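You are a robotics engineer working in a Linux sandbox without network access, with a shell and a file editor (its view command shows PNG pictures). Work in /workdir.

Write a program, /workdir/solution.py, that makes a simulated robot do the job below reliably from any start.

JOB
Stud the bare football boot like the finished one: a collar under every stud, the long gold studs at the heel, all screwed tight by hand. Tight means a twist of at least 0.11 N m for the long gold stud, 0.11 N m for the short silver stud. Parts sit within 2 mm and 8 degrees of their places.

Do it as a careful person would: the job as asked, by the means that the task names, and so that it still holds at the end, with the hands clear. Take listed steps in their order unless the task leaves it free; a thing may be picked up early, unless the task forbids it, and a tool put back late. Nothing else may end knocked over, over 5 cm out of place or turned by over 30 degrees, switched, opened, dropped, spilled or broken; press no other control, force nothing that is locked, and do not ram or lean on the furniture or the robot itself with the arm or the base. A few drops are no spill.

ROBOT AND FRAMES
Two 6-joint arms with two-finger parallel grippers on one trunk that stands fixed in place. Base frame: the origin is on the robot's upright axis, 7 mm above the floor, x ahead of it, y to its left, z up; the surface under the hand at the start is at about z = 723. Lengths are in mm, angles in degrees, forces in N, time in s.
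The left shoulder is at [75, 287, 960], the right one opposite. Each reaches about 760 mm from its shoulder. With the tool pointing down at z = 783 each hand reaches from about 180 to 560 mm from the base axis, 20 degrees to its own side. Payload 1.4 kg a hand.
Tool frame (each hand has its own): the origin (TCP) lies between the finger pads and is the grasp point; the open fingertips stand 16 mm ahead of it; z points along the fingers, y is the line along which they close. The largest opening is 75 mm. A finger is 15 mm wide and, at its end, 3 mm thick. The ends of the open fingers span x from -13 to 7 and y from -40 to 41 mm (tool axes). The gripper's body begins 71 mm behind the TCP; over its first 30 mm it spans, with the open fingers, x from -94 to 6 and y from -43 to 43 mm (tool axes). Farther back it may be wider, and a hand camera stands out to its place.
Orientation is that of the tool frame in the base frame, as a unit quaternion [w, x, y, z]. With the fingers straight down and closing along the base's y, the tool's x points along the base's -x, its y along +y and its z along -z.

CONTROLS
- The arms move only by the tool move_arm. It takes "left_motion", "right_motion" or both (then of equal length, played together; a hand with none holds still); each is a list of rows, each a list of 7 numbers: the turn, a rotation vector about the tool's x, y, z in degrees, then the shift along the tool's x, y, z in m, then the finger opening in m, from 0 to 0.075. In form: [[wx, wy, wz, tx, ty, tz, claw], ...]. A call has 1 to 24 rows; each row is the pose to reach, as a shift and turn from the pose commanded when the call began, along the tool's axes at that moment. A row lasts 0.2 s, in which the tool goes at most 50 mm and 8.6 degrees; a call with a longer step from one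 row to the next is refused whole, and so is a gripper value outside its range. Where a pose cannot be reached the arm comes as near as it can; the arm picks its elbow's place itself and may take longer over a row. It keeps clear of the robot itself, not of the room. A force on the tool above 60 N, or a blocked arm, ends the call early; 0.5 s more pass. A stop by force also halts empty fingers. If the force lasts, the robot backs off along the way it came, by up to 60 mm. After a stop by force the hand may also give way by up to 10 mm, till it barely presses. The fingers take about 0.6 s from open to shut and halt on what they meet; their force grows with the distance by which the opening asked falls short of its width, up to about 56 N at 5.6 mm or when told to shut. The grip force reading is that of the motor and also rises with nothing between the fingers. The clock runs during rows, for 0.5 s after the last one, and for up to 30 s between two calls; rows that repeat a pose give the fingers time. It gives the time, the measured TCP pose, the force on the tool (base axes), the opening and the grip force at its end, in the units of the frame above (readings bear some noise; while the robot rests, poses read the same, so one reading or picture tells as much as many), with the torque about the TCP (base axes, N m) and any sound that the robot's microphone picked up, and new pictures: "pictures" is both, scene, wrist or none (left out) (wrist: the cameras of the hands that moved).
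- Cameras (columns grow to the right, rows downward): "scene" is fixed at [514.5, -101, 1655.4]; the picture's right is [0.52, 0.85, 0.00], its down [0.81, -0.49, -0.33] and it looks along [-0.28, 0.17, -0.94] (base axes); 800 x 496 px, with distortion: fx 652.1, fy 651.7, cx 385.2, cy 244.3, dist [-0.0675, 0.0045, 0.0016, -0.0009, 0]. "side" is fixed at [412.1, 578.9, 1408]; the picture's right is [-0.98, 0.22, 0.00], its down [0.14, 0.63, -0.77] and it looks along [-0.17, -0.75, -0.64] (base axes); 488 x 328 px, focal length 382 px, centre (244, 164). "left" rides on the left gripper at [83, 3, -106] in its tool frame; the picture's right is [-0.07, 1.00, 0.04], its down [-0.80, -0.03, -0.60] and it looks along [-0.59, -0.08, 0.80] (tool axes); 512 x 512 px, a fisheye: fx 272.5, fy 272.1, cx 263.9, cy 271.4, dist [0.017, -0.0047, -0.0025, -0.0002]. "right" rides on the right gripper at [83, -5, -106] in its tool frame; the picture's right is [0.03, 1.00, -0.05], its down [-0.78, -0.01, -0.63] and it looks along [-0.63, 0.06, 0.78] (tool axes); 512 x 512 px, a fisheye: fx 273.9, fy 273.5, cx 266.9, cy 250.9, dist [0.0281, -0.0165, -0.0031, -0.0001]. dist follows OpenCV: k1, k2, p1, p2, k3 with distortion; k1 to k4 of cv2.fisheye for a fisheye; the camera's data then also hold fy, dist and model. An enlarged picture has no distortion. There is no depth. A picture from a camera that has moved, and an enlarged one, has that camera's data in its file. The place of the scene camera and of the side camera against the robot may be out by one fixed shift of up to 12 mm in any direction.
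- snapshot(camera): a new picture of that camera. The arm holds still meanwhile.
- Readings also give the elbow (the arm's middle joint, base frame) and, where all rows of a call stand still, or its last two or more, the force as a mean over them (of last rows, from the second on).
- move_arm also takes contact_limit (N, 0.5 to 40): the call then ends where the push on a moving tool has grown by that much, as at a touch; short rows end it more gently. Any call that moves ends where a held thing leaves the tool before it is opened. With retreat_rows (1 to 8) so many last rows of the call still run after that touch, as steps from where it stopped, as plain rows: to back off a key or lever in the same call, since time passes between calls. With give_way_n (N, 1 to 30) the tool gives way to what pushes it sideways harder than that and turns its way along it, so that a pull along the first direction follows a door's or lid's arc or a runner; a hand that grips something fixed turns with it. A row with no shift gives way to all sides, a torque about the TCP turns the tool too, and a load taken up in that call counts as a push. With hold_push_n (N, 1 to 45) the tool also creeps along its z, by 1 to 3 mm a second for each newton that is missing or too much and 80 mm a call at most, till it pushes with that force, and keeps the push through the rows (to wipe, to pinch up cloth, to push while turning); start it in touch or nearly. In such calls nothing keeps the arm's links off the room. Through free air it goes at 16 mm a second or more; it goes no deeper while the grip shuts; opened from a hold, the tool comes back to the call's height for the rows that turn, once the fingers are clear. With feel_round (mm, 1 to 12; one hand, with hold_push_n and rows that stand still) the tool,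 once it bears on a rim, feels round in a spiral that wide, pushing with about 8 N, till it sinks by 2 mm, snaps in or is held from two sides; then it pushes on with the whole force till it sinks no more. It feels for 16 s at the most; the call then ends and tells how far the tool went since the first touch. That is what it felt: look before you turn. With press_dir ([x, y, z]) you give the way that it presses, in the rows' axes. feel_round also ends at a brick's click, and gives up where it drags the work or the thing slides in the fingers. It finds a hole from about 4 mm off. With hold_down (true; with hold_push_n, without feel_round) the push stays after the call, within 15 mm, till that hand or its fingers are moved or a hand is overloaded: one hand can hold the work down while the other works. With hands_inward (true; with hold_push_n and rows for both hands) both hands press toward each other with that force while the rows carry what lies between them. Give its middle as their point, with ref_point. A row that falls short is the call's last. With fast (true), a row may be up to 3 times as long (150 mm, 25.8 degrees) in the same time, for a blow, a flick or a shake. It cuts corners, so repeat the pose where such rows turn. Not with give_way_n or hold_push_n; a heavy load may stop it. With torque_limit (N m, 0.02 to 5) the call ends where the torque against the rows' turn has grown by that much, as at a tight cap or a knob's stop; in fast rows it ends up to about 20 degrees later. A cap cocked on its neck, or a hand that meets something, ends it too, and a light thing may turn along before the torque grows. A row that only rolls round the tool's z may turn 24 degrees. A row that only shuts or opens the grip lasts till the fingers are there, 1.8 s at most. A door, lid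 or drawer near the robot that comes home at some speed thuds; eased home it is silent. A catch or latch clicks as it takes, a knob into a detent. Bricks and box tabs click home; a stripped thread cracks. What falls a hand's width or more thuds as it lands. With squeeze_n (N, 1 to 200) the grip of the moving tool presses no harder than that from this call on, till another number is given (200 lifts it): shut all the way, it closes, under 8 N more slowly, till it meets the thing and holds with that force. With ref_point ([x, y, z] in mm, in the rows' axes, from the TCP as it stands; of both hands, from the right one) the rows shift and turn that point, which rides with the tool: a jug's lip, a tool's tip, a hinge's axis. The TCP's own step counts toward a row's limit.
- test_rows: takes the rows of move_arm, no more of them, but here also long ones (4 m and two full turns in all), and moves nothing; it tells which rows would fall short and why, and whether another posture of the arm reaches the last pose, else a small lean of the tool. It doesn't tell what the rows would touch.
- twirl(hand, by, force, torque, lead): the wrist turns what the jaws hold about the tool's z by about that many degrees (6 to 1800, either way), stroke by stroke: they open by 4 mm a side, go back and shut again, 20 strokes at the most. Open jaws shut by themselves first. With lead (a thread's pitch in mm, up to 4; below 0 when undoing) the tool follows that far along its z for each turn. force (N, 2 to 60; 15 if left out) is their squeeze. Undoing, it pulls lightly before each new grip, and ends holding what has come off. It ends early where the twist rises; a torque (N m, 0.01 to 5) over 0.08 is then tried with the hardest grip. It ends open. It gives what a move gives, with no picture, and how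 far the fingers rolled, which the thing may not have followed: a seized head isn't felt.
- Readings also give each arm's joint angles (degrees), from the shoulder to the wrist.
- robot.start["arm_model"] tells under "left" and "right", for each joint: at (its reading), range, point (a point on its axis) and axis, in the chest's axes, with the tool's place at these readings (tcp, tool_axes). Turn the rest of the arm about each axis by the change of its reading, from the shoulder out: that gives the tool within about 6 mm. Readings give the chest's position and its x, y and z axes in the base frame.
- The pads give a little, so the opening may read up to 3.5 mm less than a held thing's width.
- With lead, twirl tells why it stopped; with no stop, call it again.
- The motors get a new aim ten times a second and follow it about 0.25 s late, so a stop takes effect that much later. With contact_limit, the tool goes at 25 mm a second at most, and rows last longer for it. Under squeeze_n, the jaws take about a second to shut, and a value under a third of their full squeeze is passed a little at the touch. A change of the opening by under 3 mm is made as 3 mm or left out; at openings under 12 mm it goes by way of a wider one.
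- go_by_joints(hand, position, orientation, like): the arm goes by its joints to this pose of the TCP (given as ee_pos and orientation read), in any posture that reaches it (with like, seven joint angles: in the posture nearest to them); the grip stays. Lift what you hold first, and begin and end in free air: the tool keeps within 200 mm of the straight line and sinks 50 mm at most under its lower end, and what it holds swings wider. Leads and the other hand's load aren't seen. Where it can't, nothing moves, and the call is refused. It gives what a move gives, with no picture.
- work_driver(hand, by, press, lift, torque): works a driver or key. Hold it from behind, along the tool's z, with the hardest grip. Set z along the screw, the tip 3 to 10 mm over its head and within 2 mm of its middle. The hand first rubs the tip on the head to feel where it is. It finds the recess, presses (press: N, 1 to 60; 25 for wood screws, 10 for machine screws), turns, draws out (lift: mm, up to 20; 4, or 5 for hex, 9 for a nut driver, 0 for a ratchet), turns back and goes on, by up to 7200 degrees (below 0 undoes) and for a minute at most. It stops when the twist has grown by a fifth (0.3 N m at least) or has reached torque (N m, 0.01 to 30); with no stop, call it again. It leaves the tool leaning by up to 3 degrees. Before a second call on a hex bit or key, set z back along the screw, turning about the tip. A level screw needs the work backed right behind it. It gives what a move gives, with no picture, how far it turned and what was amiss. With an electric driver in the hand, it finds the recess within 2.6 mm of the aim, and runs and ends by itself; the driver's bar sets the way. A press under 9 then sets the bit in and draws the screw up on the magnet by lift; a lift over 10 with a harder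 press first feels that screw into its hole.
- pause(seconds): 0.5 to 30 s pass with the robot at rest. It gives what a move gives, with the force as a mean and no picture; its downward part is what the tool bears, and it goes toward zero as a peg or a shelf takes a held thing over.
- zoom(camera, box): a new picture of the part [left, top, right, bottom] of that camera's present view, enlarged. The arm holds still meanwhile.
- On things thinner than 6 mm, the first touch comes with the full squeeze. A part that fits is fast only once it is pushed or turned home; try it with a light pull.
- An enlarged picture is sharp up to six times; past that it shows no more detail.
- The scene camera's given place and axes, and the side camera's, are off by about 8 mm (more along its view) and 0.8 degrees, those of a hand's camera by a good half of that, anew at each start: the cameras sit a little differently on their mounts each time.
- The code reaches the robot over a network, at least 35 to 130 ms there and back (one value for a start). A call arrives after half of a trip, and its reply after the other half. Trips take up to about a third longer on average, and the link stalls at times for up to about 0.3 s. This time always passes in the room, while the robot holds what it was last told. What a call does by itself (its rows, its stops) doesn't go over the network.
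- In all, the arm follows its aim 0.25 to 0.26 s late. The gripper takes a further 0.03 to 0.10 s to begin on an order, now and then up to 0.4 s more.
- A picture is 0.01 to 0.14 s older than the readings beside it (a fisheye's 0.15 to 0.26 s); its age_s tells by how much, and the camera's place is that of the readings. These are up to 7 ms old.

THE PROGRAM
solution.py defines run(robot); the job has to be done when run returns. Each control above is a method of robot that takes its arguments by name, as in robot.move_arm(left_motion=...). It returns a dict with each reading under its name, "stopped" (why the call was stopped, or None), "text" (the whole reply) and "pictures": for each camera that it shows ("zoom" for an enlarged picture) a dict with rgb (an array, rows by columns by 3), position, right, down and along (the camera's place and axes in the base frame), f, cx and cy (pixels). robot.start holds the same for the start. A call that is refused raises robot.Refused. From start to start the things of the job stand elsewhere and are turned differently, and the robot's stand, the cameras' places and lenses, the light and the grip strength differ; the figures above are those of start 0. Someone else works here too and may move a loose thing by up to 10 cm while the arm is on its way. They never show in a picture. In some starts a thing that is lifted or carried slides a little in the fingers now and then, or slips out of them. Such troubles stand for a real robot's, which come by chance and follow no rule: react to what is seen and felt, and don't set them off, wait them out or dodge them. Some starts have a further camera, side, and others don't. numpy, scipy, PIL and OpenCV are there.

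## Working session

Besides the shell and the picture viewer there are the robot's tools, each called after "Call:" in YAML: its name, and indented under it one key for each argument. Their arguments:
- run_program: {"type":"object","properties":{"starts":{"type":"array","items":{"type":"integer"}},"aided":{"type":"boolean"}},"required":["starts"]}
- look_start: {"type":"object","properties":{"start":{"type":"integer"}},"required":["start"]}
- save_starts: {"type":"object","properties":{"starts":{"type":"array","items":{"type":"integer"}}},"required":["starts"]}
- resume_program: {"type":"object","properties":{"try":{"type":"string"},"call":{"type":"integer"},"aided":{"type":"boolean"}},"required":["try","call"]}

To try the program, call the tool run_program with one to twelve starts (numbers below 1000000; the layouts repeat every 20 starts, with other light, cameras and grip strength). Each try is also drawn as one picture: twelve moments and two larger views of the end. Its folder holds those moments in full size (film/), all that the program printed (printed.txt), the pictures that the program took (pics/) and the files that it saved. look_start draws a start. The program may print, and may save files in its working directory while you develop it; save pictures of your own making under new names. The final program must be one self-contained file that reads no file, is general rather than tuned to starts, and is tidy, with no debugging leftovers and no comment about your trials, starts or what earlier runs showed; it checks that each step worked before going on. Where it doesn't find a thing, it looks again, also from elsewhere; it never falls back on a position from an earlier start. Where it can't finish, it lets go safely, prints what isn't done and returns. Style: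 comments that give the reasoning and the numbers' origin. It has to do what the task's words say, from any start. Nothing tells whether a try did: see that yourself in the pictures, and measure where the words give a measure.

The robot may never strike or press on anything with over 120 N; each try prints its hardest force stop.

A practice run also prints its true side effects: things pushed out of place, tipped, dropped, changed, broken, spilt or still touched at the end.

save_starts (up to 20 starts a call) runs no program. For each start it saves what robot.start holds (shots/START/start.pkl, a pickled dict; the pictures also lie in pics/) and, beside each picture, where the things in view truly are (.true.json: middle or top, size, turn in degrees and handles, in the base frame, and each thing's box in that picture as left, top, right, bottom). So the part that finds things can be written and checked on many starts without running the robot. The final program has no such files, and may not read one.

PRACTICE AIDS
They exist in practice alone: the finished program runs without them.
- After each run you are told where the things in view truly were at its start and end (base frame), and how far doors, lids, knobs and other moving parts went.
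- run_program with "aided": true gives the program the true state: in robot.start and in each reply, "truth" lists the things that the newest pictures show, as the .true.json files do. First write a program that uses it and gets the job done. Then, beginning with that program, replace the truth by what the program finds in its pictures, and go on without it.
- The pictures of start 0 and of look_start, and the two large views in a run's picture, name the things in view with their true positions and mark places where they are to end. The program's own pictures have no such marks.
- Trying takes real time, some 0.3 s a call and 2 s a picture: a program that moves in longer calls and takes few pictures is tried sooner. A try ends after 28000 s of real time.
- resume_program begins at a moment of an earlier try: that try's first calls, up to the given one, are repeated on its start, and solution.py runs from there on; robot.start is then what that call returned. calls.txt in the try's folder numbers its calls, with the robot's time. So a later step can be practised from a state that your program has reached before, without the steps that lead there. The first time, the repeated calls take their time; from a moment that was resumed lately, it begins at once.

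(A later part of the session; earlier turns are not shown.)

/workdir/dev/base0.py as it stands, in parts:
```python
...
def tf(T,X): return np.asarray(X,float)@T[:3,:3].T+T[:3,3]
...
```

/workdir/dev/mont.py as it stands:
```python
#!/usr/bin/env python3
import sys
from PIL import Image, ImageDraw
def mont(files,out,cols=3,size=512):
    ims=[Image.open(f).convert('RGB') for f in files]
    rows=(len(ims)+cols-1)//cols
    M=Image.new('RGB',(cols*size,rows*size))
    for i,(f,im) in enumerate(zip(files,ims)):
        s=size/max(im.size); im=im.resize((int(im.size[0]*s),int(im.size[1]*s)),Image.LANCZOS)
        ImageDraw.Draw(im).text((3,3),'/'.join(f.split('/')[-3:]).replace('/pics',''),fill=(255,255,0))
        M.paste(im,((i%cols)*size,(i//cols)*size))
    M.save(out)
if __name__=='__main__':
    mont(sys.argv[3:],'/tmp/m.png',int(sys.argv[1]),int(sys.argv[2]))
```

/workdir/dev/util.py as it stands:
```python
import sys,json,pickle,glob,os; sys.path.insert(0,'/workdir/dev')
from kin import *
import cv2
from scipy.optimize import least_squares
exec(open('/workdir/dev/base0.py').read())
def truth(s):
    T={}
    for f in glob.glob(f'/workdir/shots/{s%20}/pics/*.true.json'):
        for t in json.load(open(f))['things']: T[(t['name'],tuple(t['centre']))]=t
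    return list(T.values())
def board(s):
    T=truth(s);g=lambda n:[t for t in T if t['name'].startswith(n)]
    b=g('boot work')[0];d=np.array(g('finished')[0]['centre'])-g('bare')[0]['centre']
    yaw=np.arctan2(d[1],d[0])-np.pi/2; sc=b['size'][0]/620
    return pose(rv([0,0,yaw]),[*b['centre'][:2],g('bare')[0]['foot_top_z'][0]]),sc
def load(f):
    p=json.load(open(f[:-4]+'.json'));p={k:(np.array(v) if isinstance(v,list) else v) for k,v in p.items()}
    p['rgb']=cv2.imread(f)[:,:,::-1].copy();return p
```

```bash
cd /workdir; cat dev/vis0.py dev/ba.py dev/cal.py dev/e4.py dev/g.py
```

```text
from util import *
def lathe(prof,n=24):
    a=np.arange(n)*2*np.pi/n
    return np.vstack([np.c_[r*np.cos(a),r*np.sin(a),np.full(n,z)] for r,z in prof])
def outline(p,T,P,n=40):
    uv=lens(p,tf(T,P)); idx=cv2.convexHull(uv.astype(np.float32),returnPoints=False).ravel(); idx=np.r_[idx,idx[0]]
    seg=np.diff(uv[idx],axis=0);L=np.linalg.norm(seg,axis=1);c=np.r_[0,np.cumsum(L)]
    s=(np.arange(n)+.5)*c[-1]/n;k=np.searchsorted(c,s)-1;a=((s-c[k])/L[k])[:,None]
    N=np.c_[seg[k,1],-seg[k,0]]/L[k,None]
    return uv[idx[k]]*(1-a)+uv[idx[k+1]]*a,N,(idx[k],idx[k+1],a)
def feat(p,kind):
    if kind not in p:
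        R,G,B=np.moveaxis(p['rgb'].astype(np.float32),2,0)
        F={'orange':lambda:np.maximum(R-1.2*G,-5),'brass':lambda:np.maximum(.75*R-B,-10),'dark':lambda:-R}[kind]()
        p[kind]=cv2.GaussianBlur(F,(0,0),.7)
    return p[kind]
def samp(F,uv):
    sh=uv.shape[:-1];u=uv.reshape(-1,sh[-1],2).astype(np.float32)
    return cv2.remap(F,u[...,0],u[...,1],cv2.INTER_LINEAR,borderMode=cv2.BORDER_REPLICATE).reshape(sh)
def match(F,U,N,rad):
    size=np.ptp(U,axis=0).min();w=max(1,size/16);st=w
    g=np.arange(-rad,rad+.01,st);S=np.stack(np.meshgrid(g,g),-1).reshape(-1,1,2)
    sc=np.tanh((samp(F,S+U-N*w)-samp(F,S+U+N*w))/40).mean(1);k=sc.argmax();sh=S[k,0]
    c=U.mean(0);x=np.r_[sh,0];A=np.c_[N,((U-c)*N).sum(1)]
    for it in range(2):
        t=np.arange(-2*w-1,2*w+1.01,.25);V=U+x[:2]+(U-c)*x[2]
        pr=samp(F,V[:,None]+N[:,None]*t[:,None]);g=pr[:,:-6]-pr[:,6:];m=g.max(1,keepdims=True)
        ww=np.maximum(g-.6*m,0)+1e-9;e=(ww*t[3:-3]).sum(1)/ww.sum(1)+A@x;ok=m[:,0]>4
        for j in range(5):
            r=e-A@x;W=ok/(1+(r/(max(.3,w/5)*(3 if j<2 else 1)))**2)
            x=np.linalg.solve(A.T@(A*W[:,None])+1e-3*np.eye(3),A.T@(W*e)+1e-3*x)
    inl=ok&(np.abs(e-A@x)<max(.6,w/4))
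    return x,inl,U+N*e[:,None]
GEO=dict(collar=[(8.9,0),(8.9,4.4),(7.6,8.7)],bush=[(4.5,0),(4.5,3.8),(3.9,4.4)],hole=[(2.8,0)])
sock=[(99.5,-223),(46.5,-223),(103,-174),(43,-174),(93.5,-52),(52.5,-52)]
LM=[('collar','orange',(x,y,5.6)) for x in(-104.4,-51) for y in (14.6,68,121.3)]+[('collar','orange',(x,y+305,149)) for x,y in sock]+[('bush','brass',(x,y,149)) for x,y in sock]+[('hole','dark',(-82.5,-57.5-44.6*i,12.6)) for i in range(6)]
def ray(p,uv):
    uv=np.atleast_2d(uv).astype(float);K=np.array([[p['f'],0,p['cx']],[0,p.get('fy',p['f']),p['cy']],[0,0,1]])
    if p.get('model')=='fisheye': u=cv2.fisheye.undistortPoints(uv[:,None],K,np.array(p['dist']))[:,0]
    else: u=cv2.undistortPoints(uv[:,None],K,np.array(p.get('dist',[0.]*5)))[:,0]
    u=np.c_[u,np.ones(len(u))];return u/np.linalg.norm(u,axis=1)[:,None]
def blobs(p):
    R,G,B=np.moveaxis(cv2.GaussianBlur(p['rgb'].astype(np.float32),(0,0),.8),2,0)
    m=((R+5)/(G+5)>1.5)&(R>1.9*B)&(R>45)
    n,l,st,c=cv2.connectedComponentsWithStats(cv2.morphologyEx(m.astype(np.uint8),cv2.MORPH_CLOSE,np.ones((3,3))))
    return c[1:][(st[1:,4]>12)]
def d6(x): return pose(rv(x[:3]),x[3:6])
from vis0 import *
obs=[];views=[]
for s in (0,2,10,16):
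    B,sc=board(s);X=np.array([l[2] for l in LM],float)
    for f in sorted(glob.glob(f'runs/006_start{s}/pics/*t.png')):
        p=load(f);T0=inv(camT(p))@B;T0[:3,3]/=sc
        bl=blobs(p)
        if len(bl)<5: continue
        r=ray(p,bl);D=tf(T0,X[:12]+[0,0,4]);D/=np.linalg.norm(D,axis=1)[:,None]
        best=(0,)
        for i in range(12):
            for j in range(len(r)):
                if D[i]@r[j]<np.cos(.17): continue
                R=rv(np.cross(D[i],r[j]))
                for tol in (.06,.03,.025):
                    d=np.linalg.norm((D@R.T)[:,None]-r,axis=2);k=d.argmin(1);ok=d.min(1)<tol
                    if ok.sum()<3: break
                    R=Rot.align_vectors(r[k[ok]],D[ok])[0].as_matrix()
                else:
                    scv=ok.sum()-d.min(1)[ok].mean()*20
                    if scv>best[0]: best=(scv,R,ok,k)
        if best[0]<5.2: continue
        T=pose(best[1],[0,0,0])@T0
        for rad in (8,3):
            O=[]
            for i,(g,kind,c) in enumerate(LM):
                P=lathe(GEO[g])+c
                if tf(T,c)[2]<30: continue
                U,N,ix=outline(p,T,P,24)
                if U.min()<5 or U.max()>507 or np.ptp(U,axis=0).min()<2.5: continue
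                x,inl,E=match(feat(p,kind),U,N,rad)
                if inl.mean()>.66 and abs(x[2])<.25:
                    X3=(P[ix[0]]*(1-ix[2])+P[ix[1]]*ix[2]).mean(0)
                    O.append((i,X3-c,lens(p,tf(T,X3))[0]+x[:2]))
            if len(O)<8: break
            P3=np.array([X[o[0]]+o[1] for o in O]);uv=np.array([o[2] for o in O])
            rs=least_squares(lambda x:(lens(p,tf(d6(x)@T,P3))-uv).ravel(),np.zeros(6),loss='cauchy',f_scale=.7);T=d6(rs.x)@T
        else:
            views.append(dict(s=s,f=f,p={k:v for k,v in p.items() if k not in('rgb','orange','brass','dark')},T=T,T0=T0,O=O))
print(len(views))
def res(X,v,T): return (lens(v['p'],tf(T,np.array([X[o[0]]+o[1] for o in v['O']])))-np.array([o[2] for o in v['O']])).ravel()
X0=X.copy()
for it in range(8):
    H=np.eye(72)*1e-2;g=(X-X0).ravel()*1e-2;keep=[];allr=[]
    for v in views:
        r=res(X,v,v['T']);w=1/(1+(r/.4)**2);allr+=list(r)
        A=np.array([(res(X,v,d6(e*1e-5)@v['T'])-r)/1e-5 for e in np.eye(6)]).T
        Bm=np.zeros((len(r),72))
        for a in range(3):
            d=(res(X+np.eye(3)[a]*1e-3,v,v['T'])-r)/1e-3
            for n,o in enumerate(v['O']): Bm[2*n:2*n+2,o[0]*3+a]=d[2*n:2*n+2]
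        Ai=np.linalg.inv(A.T@(A*w[:,None]));C=A.T@(Bm*w[:,None]);ga=A.T@(w*r)
        H+=Bm.T@(Bm*w[:,None])-C.T@Ai@C;g+=Bm.T@(w*r)-C.T@Ai@ga;keep.append((Ai,C,ga));v['cov']=Ai
    dx=-np.linalg.solve(H,g);X=X+dx.reshape(-1,3)
    for v,(Ai,C,ga) in zip(views,keep): v['T']=d6(-Ai@(ga+C@dx))@v['T']
print(np.median(np.abs(allr)));print(np.c_[X,X-X0])
pickle.dump((views,X),open('/tmp/ba.pkl','wb'))
for v in views:
    if v['s'] in(0,):
        sc=board(v['s'])[1];E=inv(v['T'])@v['T0']; Pt=np.array([0,0,135.])
        print(v['f'][-14:],len(v['O']),np.degrees(logr(E[:3,:3])),(tf(inv(v['T']),Pt)-tf(inv(v['T0']),Pt))*sc)
from vis0 import *
views,X=pickle.load(open('/tmp/ba.pkl','rb'))
def frames(K,q):
    T=np.eye(4);A=[];P=[];Ts=[]
    for i in range(6):
        A.append(T[:3,:3]@K.ax[i]);P.append(tf(T,K.pt[i]))
        R=rv(K.ax[i]*np.radians(q[i]-K.at[i])); T=T@pose(R,K.pt[i]-R@K.pt[i])
    return np.array(A),np.array(P),T@K.T0
def grav(K,q):
    A,P,T=frames(K,q)
    ms=[(1,1.47,(P[1]+P[2])/2),(2,.98,(P[2]+P[3])/2),(3,.47,(P[3]+P[4])/2),(4,.4,P[5]),(5,.75,tf(T,[-40,0,-90]))]
    return np.array([sum(m*9.81e-3*np.cross(c-P[j],[0,0,-1])@A[j] for k,m,c in ms if k>=j) for j in range(6)])
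for s in (0,2,10,16):
    B,sc=board(s);st=pickle.load(open(f'shots/{s}/start.pkl','rb'));L=pickle.load(open(f'runs/006_start{s}/log.pkl','rb'))
    for h in ('left','right'):
        K=Kin(st['arm_model'][h]);Hc=inv(pose(rot(st[h+'_orientation']),st[h+'_ee_pos']))@camT(st['pictures'][h])
        D=[]
        for v in views:
            if v['s']!=s or h not in v['f'] or '000_' in v['f'] or len(v['O'])<10: continue
            Tr=camT(v['p'])@inv(Hc);LL=[l for l in L if l['h']==h];i=int(np.argmin([np.linalg.norm(l['st'][h+'_ee_pos']-Tr[:3,3]) for l in LL]));l=LL[i]
            q=K.ik(Tr,np.array(l['st'][h+'_joint angles'])[J6],-5)[0]
            Tt=inv(v['T']);Tt[:3,3]*=sc
            D.append((q,grav(K,q),np.tanh((q-np.array(LL[i-1]['st'][h+'_joint angles'])[J6])/.5),B@Tt))
        for name,mask in (('off',[1,1,1,0,0,0]),('sag',[1,1,1,1,0,0]),('play',[1,1,1,1,1,0]),('gplay',[1,1,1,1,0,1]),('all',[1,1,1,1,1,1])):
            sig=np.r_[[.004,.004,.02,10,10,10],[.01,.01,.01,5,5,5],[2]*6,[.001,.2,.2,.6,.6,.6],[.3]*6,[.3]*6,.02];m=np.r_[np.repeat(mask,6),1]
            def f(x):
                x=x*sig*m;r=[]
                for q,g,d,Tt in D:
                    T=d6(x[:6])@K.fk(q+x[12:18]+x[18:24]*g+x[24:30]*d+x[30:36]*np.tanh(g/[1,.2,.2,.05,.05,.005]))@Hc@d6(x[6:12])
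                    T2=Tt.copy();T2[:3,3]=B[:3,3]+(T2[:3,3]-B[:3,3])*(1+x[36])
                    r.append(np.r_[tf(T,[0,0,135])-tf(T2,[0,0,135]),np.degrees(logr(T[:3,:3]@T2[:3,:3].T))*4])
                return np.array(r)
            rs=least_squares(lambda x:np.r_[f(x).ravel(),x*.6],np.zeros(37));r=f(rs.x);x=rs.x*sig
            print(s,h,len(D),name,r.std(0)/[1,1,1,4,4,4],*(('\n     off',x[12:18],'sag',x[18:24],'\n     play',x[24:30],'gplay',x[30:36],'\n     cam',x[9:12],np.degrees(x[6:9]),'base',np.degrees(x[:3]),round(x[36],4)) if name=='all' else ()))
def run(robot):
    b=Bot(robot)
    T=robot.start['truth'];g=lambda n:[t for t in T if t['name'].startswith(n)]
    bo=g('boot work')[0];d=np.array(g('finished')[0]['centre'])-g('bare')[0]['centre']
    yaw=np.arctan2(d[1],d[0])-np.pi/2; sc=bo['size'][0]/620
    B=pose(rv([0,0,yaw]),[*bo['centre'][:2],g('bare')[0]['foot_top_z'][0]])
    sg={'left':1,'right':-1}
    def park(h):
        q,e=b.K[h].ik(pose(att(40*sg[h],20),[260,470*sg[h],1040]),b.q(h)); b.goq(h,q)
    for h in sg:
        C=b.C[h].copy();C[2,3]=max(C[2,3],1010);C[:3,:3]=att(0,15);b.go(h,C);park(h)
    for X in ([73,-50,153],[73,-198,153],[73,255,160],[73,107,160],[-82,-100,13],[-82,-236,13],[-78,68,10]):
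        zoom_at(b,'scene',tf(B,np.array(X)*sc),66)
    rng=np.random.default_rng(1)
    for h in sg:
        K=b.K[h];n=0
        while n<22:
            p=tf(B,[rng.uniform(-170,90),rng.uniform(-300,160),rng.uniform(235,300)])
            az=np.degrees(np.arctan2(p[1]-300*sg[h],p[0]-60))
            Tt=pose(att(az+rng.uniform(-70,70),rng.uniform(-15,50)),p)
            q,e=K.ik(Tt,b.q(h),5)
            if e>.1 or not -25<q[0]<65: continue
            if min(K.fk(b.q(h)+(q-b.q(h))*a)[2,3] for a in np.linspace(0,1,10))<B[2,3]+225: continue
            b.g[h]=[75,40,12][n%3]
            b.goq(h,q,hold=3,pictures='wrist');n+=1
            if n in(1,2,3): zoom_at(b,h,tf(b.T(h),[0,0,8]),[90,60,43][n-1])
        b.g[h]=20
        q,e=K.ik(pose(att(-20*sg[h],80)@rv([0,0,sg[h]*1.57]),[480,60*sg[h],1100]),b.q(h));b.goq(h,q,hold=3)
        zoom_at(b,'scene',tf(b.T(h),[-20,0,-110]),260)
        zoom_at(b,'scene',tf(b.T(h),[-10,0,-15]),80)
        park(h)
    b.save()
from vis0 import *
views,X=pickle.load(open('/tmp/ba.pkl','rb'))
def grid(p,T,name,k=22,W=520,H=760,z0=-5):
    U,V=np.meshgrid(np.arange(W),np.arange(H));P=np.c_[(U.ravel()-W/2)/k,np.zeros(U.size),z0+V.ravel()/k]
    uv=lens(p,tf(T,P)).astype(np.float32).reshape(H,W,2)
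    im=cv2.remap(p['rgb'],uv[...,0],uv[...,1],cv2.INTER_CUBIC);im=(255*(im/255)**.7).astype(np.uint8)
    o=im.copy()
    for x in range(-12,13,2):
        cv2.line(o,(int(W/2+x*k),0),(int(W/2+x*k),H),(0,255,255));cv2.putText(im,str(x),(int(W/2+x*k),12),0,.4,(0,0,255))
    for z in range(-10,40,2):
        cv2.line(o,(0,int((z-z0)*k)),(W,int((z-z0)*k)),(0,255,255));cv2.putText(im,str(z),(0,int((z-z0)*k)),0,.4,(0,0,255))
    return cv2.addWeighted(im,.75,o,.25,0)
def pnp(p,T,rads=(14,5,2)):
    for rad in rads:
        O=[]
        for i,(g,kind,_) in enumerate(LM):
            c=X[i];P=lathe(GEO[g])+c
            if tf(T,c)[2]<30: continue
            U,N,ix=outline(p,T,P,24)
            if U.min()<5 or U.max()>507 or np.ptp(U,axis=0).min()<2.5: continue
            x,inl,E=match(feat(p,kind),U,N,rad)
            if inl.mean()>.66 and abs(x[2])<.25:
                X3=(P[ix[0]]*(1-ix[2])+P[ix[1]]*ix[2]).mean(0);O.append((X3,lens(p,tf(T,X3))[0]+x[:2]))
        P3=np.array([o[0] for o in O]);uv=np.array([o[1] for o in O])
        rs=least_squares(lambda x:np.r_[(lens(p,tf(d6(x)@T,P3))-uv).ravel(),x/[1,1,1,200,200,200]],np.zeros(6),loss='cauchy',f_scale=rad/5);T=d6(rs.x)@T
    print(len(O),np.median(abs(rs.fun)));return T
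def facing(T,c,axis):
    v=inv(T)[:3,3]-c;z=np.array(axis,float);x=np.cross(v,z);x/=np.linalg.norm(x);print('elev',np.degrees(np.arcsin(v@z/np.linalg.norm(v))),np.linalg.norm(v))
    return T@pose(np.c_[x,np.cross(z,x),z],c)
if __name__=='__main__':
  B,sc=board(0);out=[]
  for f,z,i in (('005_start0/pics/025_left','005_start0/pics/026_zoom',11),('005_start0/pics/027_left','005_start0/pics/029_zoom',9),('005_start0/pics/012_right','005_start0/pics/015_zoom',17)):
    p=load(f'runs/{f}.png');T=inv(camT(p))@B;T[:3,3]/=sc;T=pnp(p,T)
    out.append(grid(load(f'runs/{z}.png'),facing(T,X[i],[0,0,1]),''))
  cv2.imwrite('/tmp/m.png',np.hstack(out)[:,:,::-1])
  p=load('shots/7/pics/000_scene.png')
  for uv in ((552,17),(711,43),(493,495),(610,110),(655,322)):
    r=camT(p)[:3,:3]@ray(p,uv)[0];print(uv,p['position']+r*(895-p['position'][2])/r[2])
```

View /workdir/start0/pics/000_scene.png

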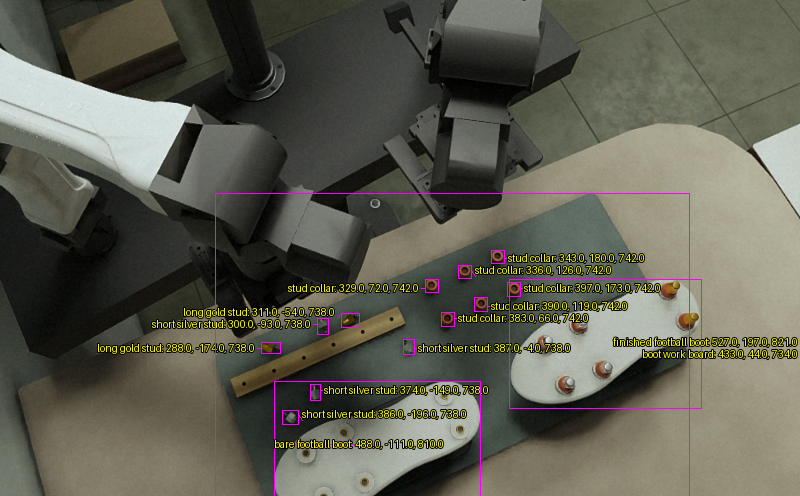

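```bash
cd /workdir; dev/py dev/mont.py 3 512 runs/005_start0/pics/026_zoom.png runs/005_start0/pics/029_zoom.png runs/005_start0/pics/015_zoom.png runs/002_start0/pics/010_zoom.png runs/002_start0/pics/013_zoom.png runs/005_start0/pics/022_zoom.png; cat > /tmp/t.py <<'E'
from util import *
for s in range(20):
    B,sc=board(s)
    sock=np.array([[72.9,-52,149],[72.9,-222,149]])*sc
    P=tf(B,sock);col=tf(B,np.array([[-78,14,6],[-78,120,6]])*sc)
    print(s,'yaw %.0f'%np.degrees(np.arctan2(B[1,0],B[0,0])),'heel',P[0,:2].round(),'toe',P[1,:2].round(),'R',np.hypot(P[:,0]-60,P[:,1]+300).round(),'L',np.hypot(P[:,0]-60,P[:,1]-300).round(),'collars R',np.hypot(col[:,0]-60,col[:,1]+300).round(),'L',np.hypot(col[:,0]-60,col[:,1]-300).round())
E
dev/py /tmp/t.py
```

```text
0 yaw -7 heel [500. -18.] toe [ 478. -189.] R [523. 433.] L [543. 644.] collars R [472. 567.] L [376. 334.]
1 yaw -2 heel [467. -33.] toe [ 461. -198.] R [487. 414.] L [526. 640.] collars R [427. 514.] L [372. 311.]
2 yaw -11 heel [462. -90.] toe [ 428. -257.] R [453. 371.] L [560. 668.] collars R [405. 500.] L [397. 344.]
3 yaw -9 heel [ 526. -144.] toe [ 500. -310.] R [492. 440.] L [644. 753.] collars R [409. 490.] L [485. 428.]
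4 yaw -8 heel [ 542. -151.] toe [ 518. -313.] R [505. 458.] L [660. 765.] collars R [419. 493.] L [505. 449.]
5 yaw -11 heel [ 552. -202.] toe [ 519. -367.] R [501. 464.] L [703. 809.] collars R [406. 478.] L [544. 487.]
6 yaw 9 heel [630.  19.] toe [ 658. -153.] R [654. 616.] L [636. 750.] collars R [544. 609.] L [472. 411.]
7 yaw 8 heel [517. -31.] toe [ 541. -201.] R [530. 491.] L [564. 694.] collars R [432. 505.] L [413. 336.]
8 yaw 7 heel [480. -11.] toe [ 502. -181.] R [510. 457.] L [522. 653.] collars R [425. 506.] L [370. 292.]
9 yaw -6 heel [ 453. -183.] toe [ 433. -354.] R [410. 377.] L [622. 753.] collars R [319. 403.] L [470. 391.]
10 yaw 12 heel [549.  -6.] toe [ 583. -167.] R [571. 539.] L [577. 701.] collars R [467. 529.] L [431. 357.]
11 yaw 8 heel [500. 109.] toe [525. -62.] R [601. 523.] L [480. 589.] collars R [532. 619.] L [315. 266.]
12 yaw 9 heel [582. 138.] toe [609. -30.] R [682. 612.] L [547. 640.] collars R [601. 679.] L [382. 346.]
13 yaw 5 heel [609. -10.] toe [ 624. -172.] R [621. 578.] L [631. 735.] collars R [524. 588.] L [477. 422.]
14 yaw -1 heel [485. -42.] toe [ 483. -207.] R [497. 433.] L [546. 661.] collars R [428. 511.] L [393. 330.]
15 yaw -4 heel [535.  11.] toe [ 524. -157.] R [567. 485.] L [556. 651.] collars R [508. 595.] L [393. 354.]
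16 yaw 6 heel [510.  96.] toe [529. -75.] R [599. 520.] L [494. 601.] collars R [532. 619.] L [330. 283.]
17 yaw 10 heel [485.  71.] toe [513. -94.] R [564. 497.] L [482. 600.] collars R [490. 571.] L [327. 264.]
18 yaw 3 heel [561. -44.] toe [ 570. -209.] R [563. 518.] L [608. 721.] collars R [470. 541.] L [454. 392.]
19 yaw 13 heel [590.  50.] toe [ 630. -118.] R [635. 599.] L [586. 707.] collars R [527. 592.] L [427. 360.]
```

View /tmp/m.png

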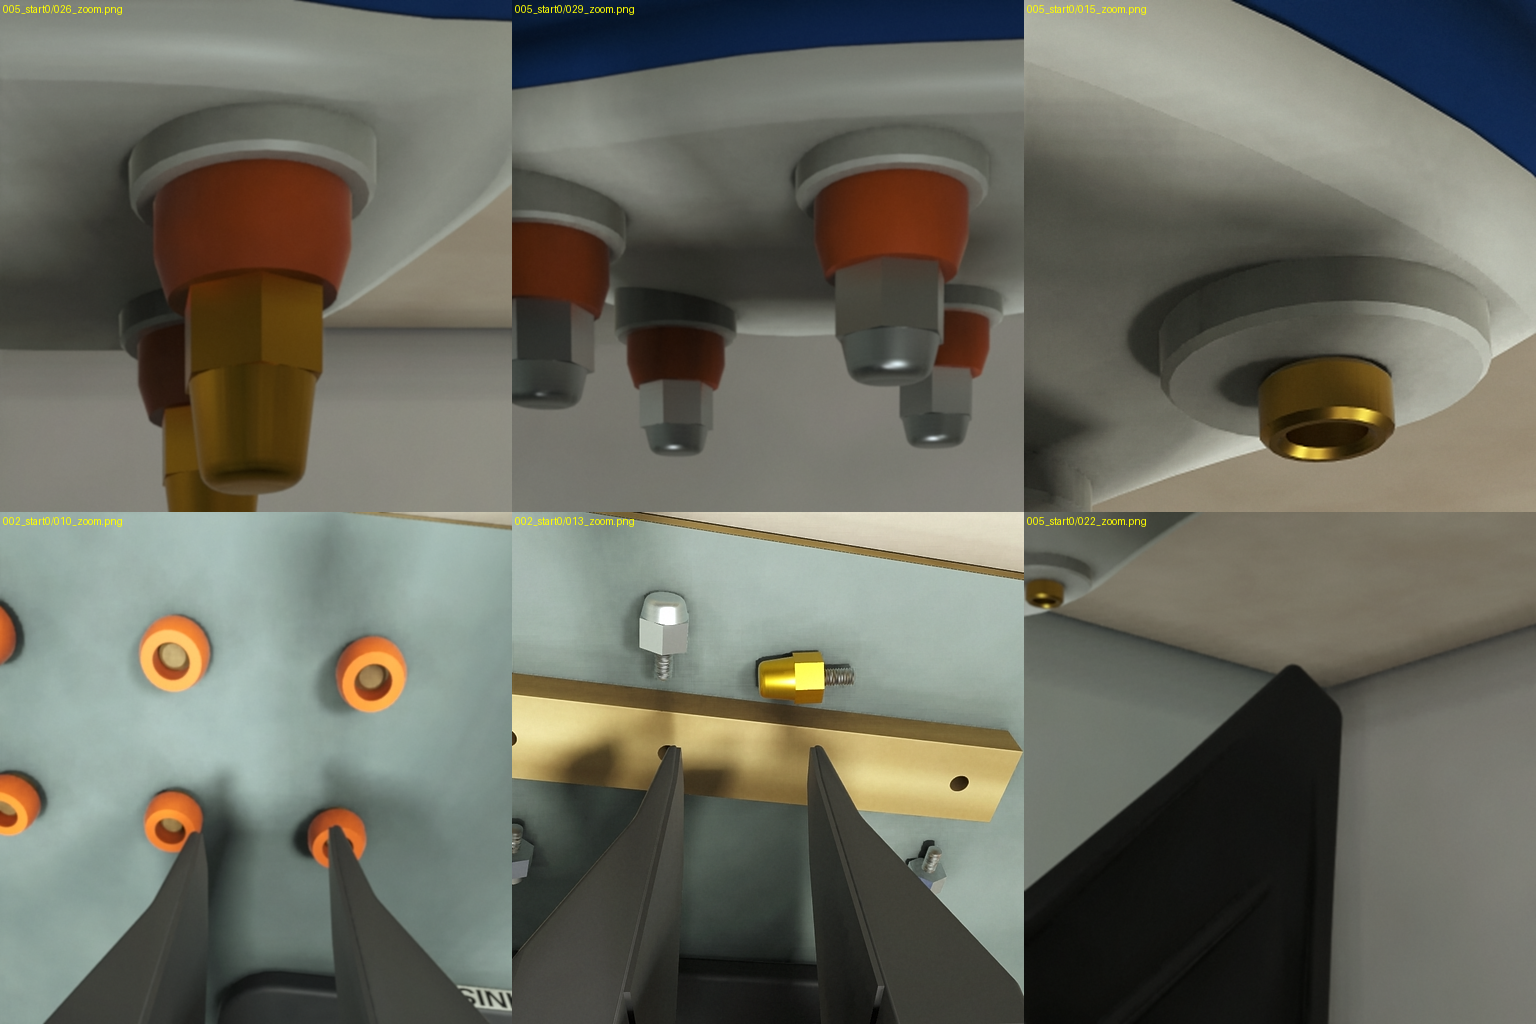

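```bash
cd /workdir; cat dev/e2.py | head -60; wc runs/00[34]*/printed.txt; cut -c1-170 runs/004_start0/printed.txt | head -90
```

```text
def run(robot):
    b=Bot(robot);h='right';K=b.K[h]
    T=pose(att(20,45),[470,-100,980])
    q0,e=K.ik(T,b.q(h)); b.goq(h,q0)
    band=np.array([.45,1.3,.75,1.15,.8,.7])
    for j in range(6):
        for n in (1,2):
          for f in ((1.0,1.3,1.6,1.9,2.2,2.6,3.0) if n==1 else (1.0,1.2,1.4,1.6,2.0)):
            for sg in (1,1,1,-1,-1,-1):
                qm=b.q(h); e=np.zeros(6); e[j]=sg*f*band[j]
                p0=b.T(h)[:3,3]
                b.rows(h,[K.fk(qm+e)]*n+[K.fk(qm)])
                Jv=K.fk(qm,True)[1][:3,j]
                b.log[-1].update(j=j,n=n,f=f,sg=sg,dq=Jv@(b.T(h)[:3,3]-p0)/(Jv@Jv),dqr=b.q(h)-qm)
    b.save()
  228  3907 22681 runs/003_start0/printed.txt
    0     0     0 runs/004_start0/printed.txt
  228  3907 22681 total
```

```bash
cd /workdir; cat > /tmp/t.py <<'E'
from util import *
L=[l for l in pickle.load(open('runs/004_start0/log.pkl','rb')) if 'j' in l]
for j in range(6):
  for n in (1,2):
    S=[l for l in L if l['j']==j and l['n']==n]
    print(j,n,' | '.join('%.1f: '%S[i]['f']+' '.join('%d'%round(100*l['dq']*l['sg']) for l in S[i:i+6]) for i in range(0,len(S),6)))
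print(L[50]['st']['text'])
st=pickle.load(open('shots/0/start.pkl','rb'));print(st['arm_model']['right'])
E
dev/py /tmp/t.py; sed -n 1,50p runs/003_start0/printed.txt | cut -c1-140
```

```text
0 1 1.0: 20 -3 2 1 3 -3 | 1.3: 8 5 -3 3 2 8 | 1.6: 6 -5 5 11 1 1 | 1.9: 3 3 -2 4 -7 -6 | 2.2: -3 4 2 -6 3 4 | 2.6: -1 3 -3 6 -11 6 | 3.0: 10 16 17 0 6 11
0 2 1.0: -3 5 -2 0 0 -2 | 1.2: 1 -1 1 4 0 -1 | 1.4: 7 13 9 -3 7 3 | 1.6: 2 2 -2 -2 0 14 | 2.0: -3 10 2 24 10 3
1 1 1.0: 3 4 0 0 1 0 | 1.3: 5 3 8 0 1 -1 | 1.6: 28 14 47 1 1 0 | 1.9: 55 57 47 8 0 12 | 2.2: 54 28 43 51 16 34 | 2.6: 113 76 101 71 28 24 | 3.0: 185 105 124 133 63 102
1 2 1.0: 0 5 5 1 0 0 | 1.2: 16 22 53 -1 -3 0 | 1.4: 75 54 87 15 33 36 | 1.6: 94 74 81 35 22 10 | 2.0: 117 73 5 63 63 96
2 1 1.0: -5 0 1 0 0 1 | 1.3: 1 0 0 1 -1 0 | 1.6: 0 11 1 1 -1 1 | 1.9: 5 3 13 0 -1 0 | 2.2: 38 23 1 6 2 0 | 2.6: 64 25 24 0 37 33 | 3.0: 42 37 60 23 1 18
2 2 1.0: 0 15 0 0 0 0 | 1.2: 0 -5 0 1 -2 0 | 1.4: 6 13 0 2 0 0 | 1.6: 5 19 1 22 -1 3 | 2.0: 26 1 1 2 62 -18
3 1 1.0: 4 0 -1 1 -2 2 | 1.3: 9 1 0 3 3 6 | 1.6: 4 8 -2 27 11 0 | 1.9: 29 21 12 34 25 32 | 2.2: 37 38 4 60 35 39 | 2.6: 63 43 55 56 47 49 | 3.0: 80 59 47 103 55 54
3 2 1.0: 18 8 11 4 -2 10 | 1.2: 1 0 0 14 0 21 | 1.4: 38 20 28 50 18 50 | 1.6: 30 35 26 62 63 71 | 2.0: 102 74 73 69 73 87
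4 1 1.0: -6 0 8 11 2 -20 | 1.3: 12 -2 2 31 -8 5 | 1.6: 8 3 28 -8 12 8 | 1.9: 2 -9 20 5 -26 -11 | 2.2: -3 0 23 15 8 23 | 2.6: 14 46 34 48 34 -8 | 3.0: 51 17 37 32 16 14
4 2 1.0: -5 0 0 14 11 8 | 1.2: 3 -3 15 8 9 11 | 1.4: 1 27 38 -21 -8 -5 | 1.6: 8 9 31 -7 -3 3 | 2.0: 5 16 28 8 61 28
5 1 1.0: 29 58 -12 58 -29 26 | 1.3: 13 33 -45 -83 -46 74 | 1.6: -12 58 0 -12 70 29 | 1.9: 29 24 17 12 -12 -17 | 2.2: 65 24 17 58 90 70 | 2.6: 0 115 32 0 53 16 | 3.0: 45 66 29 41 103 132
5 2 1.0: 29 -29 41 0 -29 0 | 1.2: 1 29 64 93 5 70 | 1.4: 46 12 -46 -33 17 -5 | 1.6: -16 -92 29 70 24 -12 | 2.0: 116 -4 -29 -17 41 12
time: 52.5
left_ee_pos: [254.9, 102.5, 1027.6]
left_orientation: [0.005, 0.004, 1.0, 0.002]
left_contact_force: [-0.9, 0.5, -0.7]
left_moment: [0.03, 0.01, 0.0]
left_grip_width: 75.0
left_grip_force: 0.0
left_joint angles: [39.9, 8.9, 0.0, 83.9, 86.8, 90.6, 39.4]
left_elbow: [107.0, 260.8, 1221.0]
right_ee_pos: [465.4, -92.1, 990.6]
right_orientation: [0.38, -0.163, 0.907, 0.079]
right_contact_force: [-0.3, 0.2, 0.1]
right_moment: [0.03, -0.03, 0.0]
right_grip_width: 75.0
right_grip_force: 0.0
right_joint angles: [28.2, 9.7, 0.0, 101.0, 23.8, 94.5, 5.9]
right_elbow: [117.1, -269.0, 1220.0]
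right joints allow a turn about the tool's z of: [110.0, -120.0]
chest position: [0.1, -0.0, 960.0]
chest axes: [[1.0, 0.0, 0.0], [0.0, 1.0, 0.0], [0.0, 0.0, 1.0]]
{'at': [39.51, 8.3, 0.0, 84.61, 86.78, 90.8, 39.01], 'range': [[-148.0, 173.0], [-88.0, 118.0], [0.0, 0.0], [2.0, 175.0], [-88.0, 88.0], [2.0, 178.0], [-118.0, 118.0]], 'point': [[60.0, -300.0, -40.9], [75.4, -287.3, 0.0], [75.4, -287.3, 0.0], [104.8, -263.0, 261.2], [296.0, -105.4, 308.7], [326.8, -80.0, 234.9], [296.8, -105.4, 199.4]], 'axis': [[0.0, 0.0, 1.0], [-0.6362, 0.7715, 0.0], [0.0, 0.0, 0.0], [-0.6362, 0.7715, 0.0], [-0.6362, 0.7715, 0.0], [-0.7715, -0.6362, -0.0054], [0.0131, -0.0073, -0.9999]], 'slides': [False, False, False, False, False, False, False], 'tcp': [254.5, -106.8, 67.9], 'tool_axes': [[-0.9999, -0.0087, -0.013], [-0.0086, 0.9999, -0.0074], [0.0131, -0.0073, -0.9999]]}
   ! None ["right joints allow a turn about the tool's z of: [110.0, -120.0]"]
   ! None ["right joints allow a turn about the tool's z of: [110.0, -120.0]"]
0.0 [-0.48  1.09  0.84 -1.29  0.64 -0.64] [ 0.48 -1.09 -0.84  1.29 -0.64  0.64] [-0.3, 1.3, 3.4] [0.04, 0.14, -0.02]
   ! None ["right joints allow a turn about the tool's z of: [110.0, -120.0]"]
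0.5 [-0.08  1.29  0.34 -0.69  0.74 -0.14] [ 0.58 -0.79  0.16  1.19 -0.24  0.64] [-0.8, 0.0, 3.0] [0.03, 0.15, 0.01]
   ! None ["right joints allow a turn about the tool's z of: [110.0, -130.0]"]
1.0 [ 0.22  1.39  0.34 -0.19  1.04  0.26] [ 0.78 -0.39  0.66  1.19 -0.04  0.74] [-0.2, -0.3, 3.4] [0.02, 0.07, 0.07]
   ! None ["right joints allow a turn about the tool's z of: [110.0, -130.0]"]
1.5 [0.42 0.99 0.84 0.21 0.64 0.56] [1.08 0.51 0.66 1.29 0.86 0.94] [0.8, -1.7, 2.0] [0.02, -0.04, 0.1]
   ! None ["right joints allow a turn about the tool's z of: [110.0, -130.0]"]
2.0 [0.52 1.29 0.44 0.71 0.84 0.76] [1.48 0.71 1.56 1.29 1.16 1.24] [1.1, -1.2, 2.5] [0.05, -0.06, 0.11]
   ! None ["right joints allow a turn about the tool's z of: [110.0, -130.0]"]
2.5 [0.42 1.09 0.74 1.01 0.64 0.66] [2.08 1.41 1.76 1.49 1.86 1.84] [1.1, -1.3, 3.0] [0.1, -0.14, 0.12]
   ! None ["right joints allow a turn about the tool's z of: [110.0, -130.0]"]
3.0 [0.42 0.99 0.64 1.11 0.64 0.76] [2.58 2.01 2.36 1.89 2.36 2.24] [-0.1, -0.7, 2.6] [0.06, -0.1, 0.14]
   ! None ["right joints allow a turn about the tool's z of: [110.0, -130.0]"]
2.75 [0.17 0.74 0.39 0.56 0.39 0.51] [2.58 2.01 2.36 2.19 2.36 2.24] [-0.7, -0.8, 0.9] [0.0, -0.05, 0.04]
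   ! None ["right joints allow a turn about the tool's z of: [110.0, -130.0]"]
2.5 [0.02 0.49 0.14 0.31 0.14 0.36] [2.48 2.01 2.36 2.19 2.36 2.14] [-1.6, -1.0, 0.2] [0.04, -0.07, 0.05]
   ! None ["right joints allow a turn about the tool's z of: [110.0, -130.0]"]
2.25 [-0.03  0.24 -0.11  0.06 -0.11  0.11] [2.28 2.01 2.36 2.19 2.36 2.14] [-0.7, 0.1, 0.1] [-0.02, 0.04, -0.05]
   ! None ["right joints allow a turn about the tool's z of: [110.0, -130.0]"]
2.0 [-0.18 -0.01 -0.36 -0.19 -0.26 -0.14] [2.18 2.01 2.36 2.19 2.26 2.14] [-2.2, -0.6, -0.9] [-0.01, -0.01, -0.02]
   ! None ["right joints allow a turn about the tool's z of: [110.0, -130.0]"]
1.75 [-0.43 -0.26 -0.61 -0.44 -0.51 -0.39] [2.18 2.01 2.36 2.19 2.26 2.14] [-3.1, -0.4, -1.4] [-0.04, 0.06, -0.06]
   ! None ["right joints allow a turn about the tool's z of: [110.0, -130.0]"]
1.5 [-0.48 -0.41 -0.66 -0.59 -0.76 -0.44] [1.98 1.91 2.16 2.09 2.26 1.94] [-3.1, -0.2, -2.2] [-0.03, 0.08, -0.12]
   ! None ["right joints allow a turn about the tool's z of: [110.0, -130.0]"]
1.25 [-0.43 -0.66 -0.81 -0.84 -0.81 -0.29] [1.68 1.91 2.06 2.09 2.06 1.54] [-4.0, -0.8, -3.3] [-0.04, 0.06, -0.1]
   ! None ["right joints allow a turn about the tool's z of: [110.0, -120.0]"]
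1.0 [-0.28 -0.91 -0.66 -1.09 -0.56 -0.34] [1.28 1.91 1.66 2.09 1.56 1.34] [-3.3, -0.8, -3.0] [-0.02, 0.06, -0.14]
   ! None ["right joints allow a turn about the tool's z of: [110.0, -120.0]"]
0.75 [-0.33 -1.16 -0.81 -1.34 -0.51 -0.49] [1.08 1.91 1.56 2.09 1.26 1.24] [-2.6, 0.0, -3.4] [-0.05, 0.06, -0.16]
   ! None ["right joints allow a turn about the tool's z of: [110.0, -120.0]"]
0.5 [-0.28 -1.31 -0.96 -0.99 -0.66 -0.54] [0.78 1.81 1.46 1.49 1.16 1.04] [0.3, 1.6, -2.7] [-0.07, 0.1, -0.14]
   ! None ["right joints allow a turn about the tool's z of: [110.0, -120.0]"]
0.25 [-0.53 -1.46 -0.91 -1.14 -0.81 -0.59] [0.78 1.71 1.16 1.39 1.06 0.84] [-1.7, 1.2, -3.9] [-0.03, 0.09, -0.1]
   ! None ["right joints allow a turn about the tool's z of: [110.0, -120.0]"]
0.0 [-0.48 -1.51 -0.96 -1.19 -0.86 -0.54] [0.48 1.51 0.96 1.19 0.86 0.54] [-2.2, 1.2, -3.8] [-0.07, 0.14, -0.1]
   ! None ["right joints allow a turn about the tool's z of: [110.0, -120.0]"]
-0.25 [-0.43 -1.46 -0.81 -1.34 -0.91 -0.59] [0.18 1.21 0.56 1.09 0.66 0.34] [0.0, 1.5, -4.2] [-0.07, 0.12, -0.1]
   ! None ["right joints allow a turn about the tool's z of: [110.0, -120.0]"]
-0.5 [-0.38 -1.51 -0.66 -1.29 -0.96 -0.74] [-0.12  1.01  0.16  0.79  0.46  0.24] [-0.4, 1.3, -3.3] [-0.08, 0.1, -0.12]
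   ! None ["right joints allow a turn about the tool's z of: [110.0, -120.0]"]
-0.75 [-0.33 -1.26 -0.91 -1.14 -0.51 -0.49] [-0.42  0.51  0.16  0.39 -0.24 -0.26] [-1.0, 0.9, -3.1] [-0.09, 0.04, -0.08]
   ! None ["right joints allow a turn about the tool's z of: [110.0, -120.0]"]
-1.0 [-0.38 -1.51 -0.76 -1.19 -0.56 -0.64] [-0.62  0.51 -0.24  0.19 -0.44 -0.36] [-0.2, 1.5, -4.1] [-0.07, 0.1, -0.11]
   ! None ["right joints allow a turn about the tool's z of: [110.0, -120.0]"]
-1.25 [-0.43 -1.36 -0.81 -1.24 -0.71 -0.69] [-0.82  0.11 -0.44 -0.01 -0.54 -0.56] [0.1, 0.7, -2.3] [-0.06, 0.11, -0.08]
   ! None ["right joints allow a turn about the tool's z of: [110.0, -120.0]"]
```

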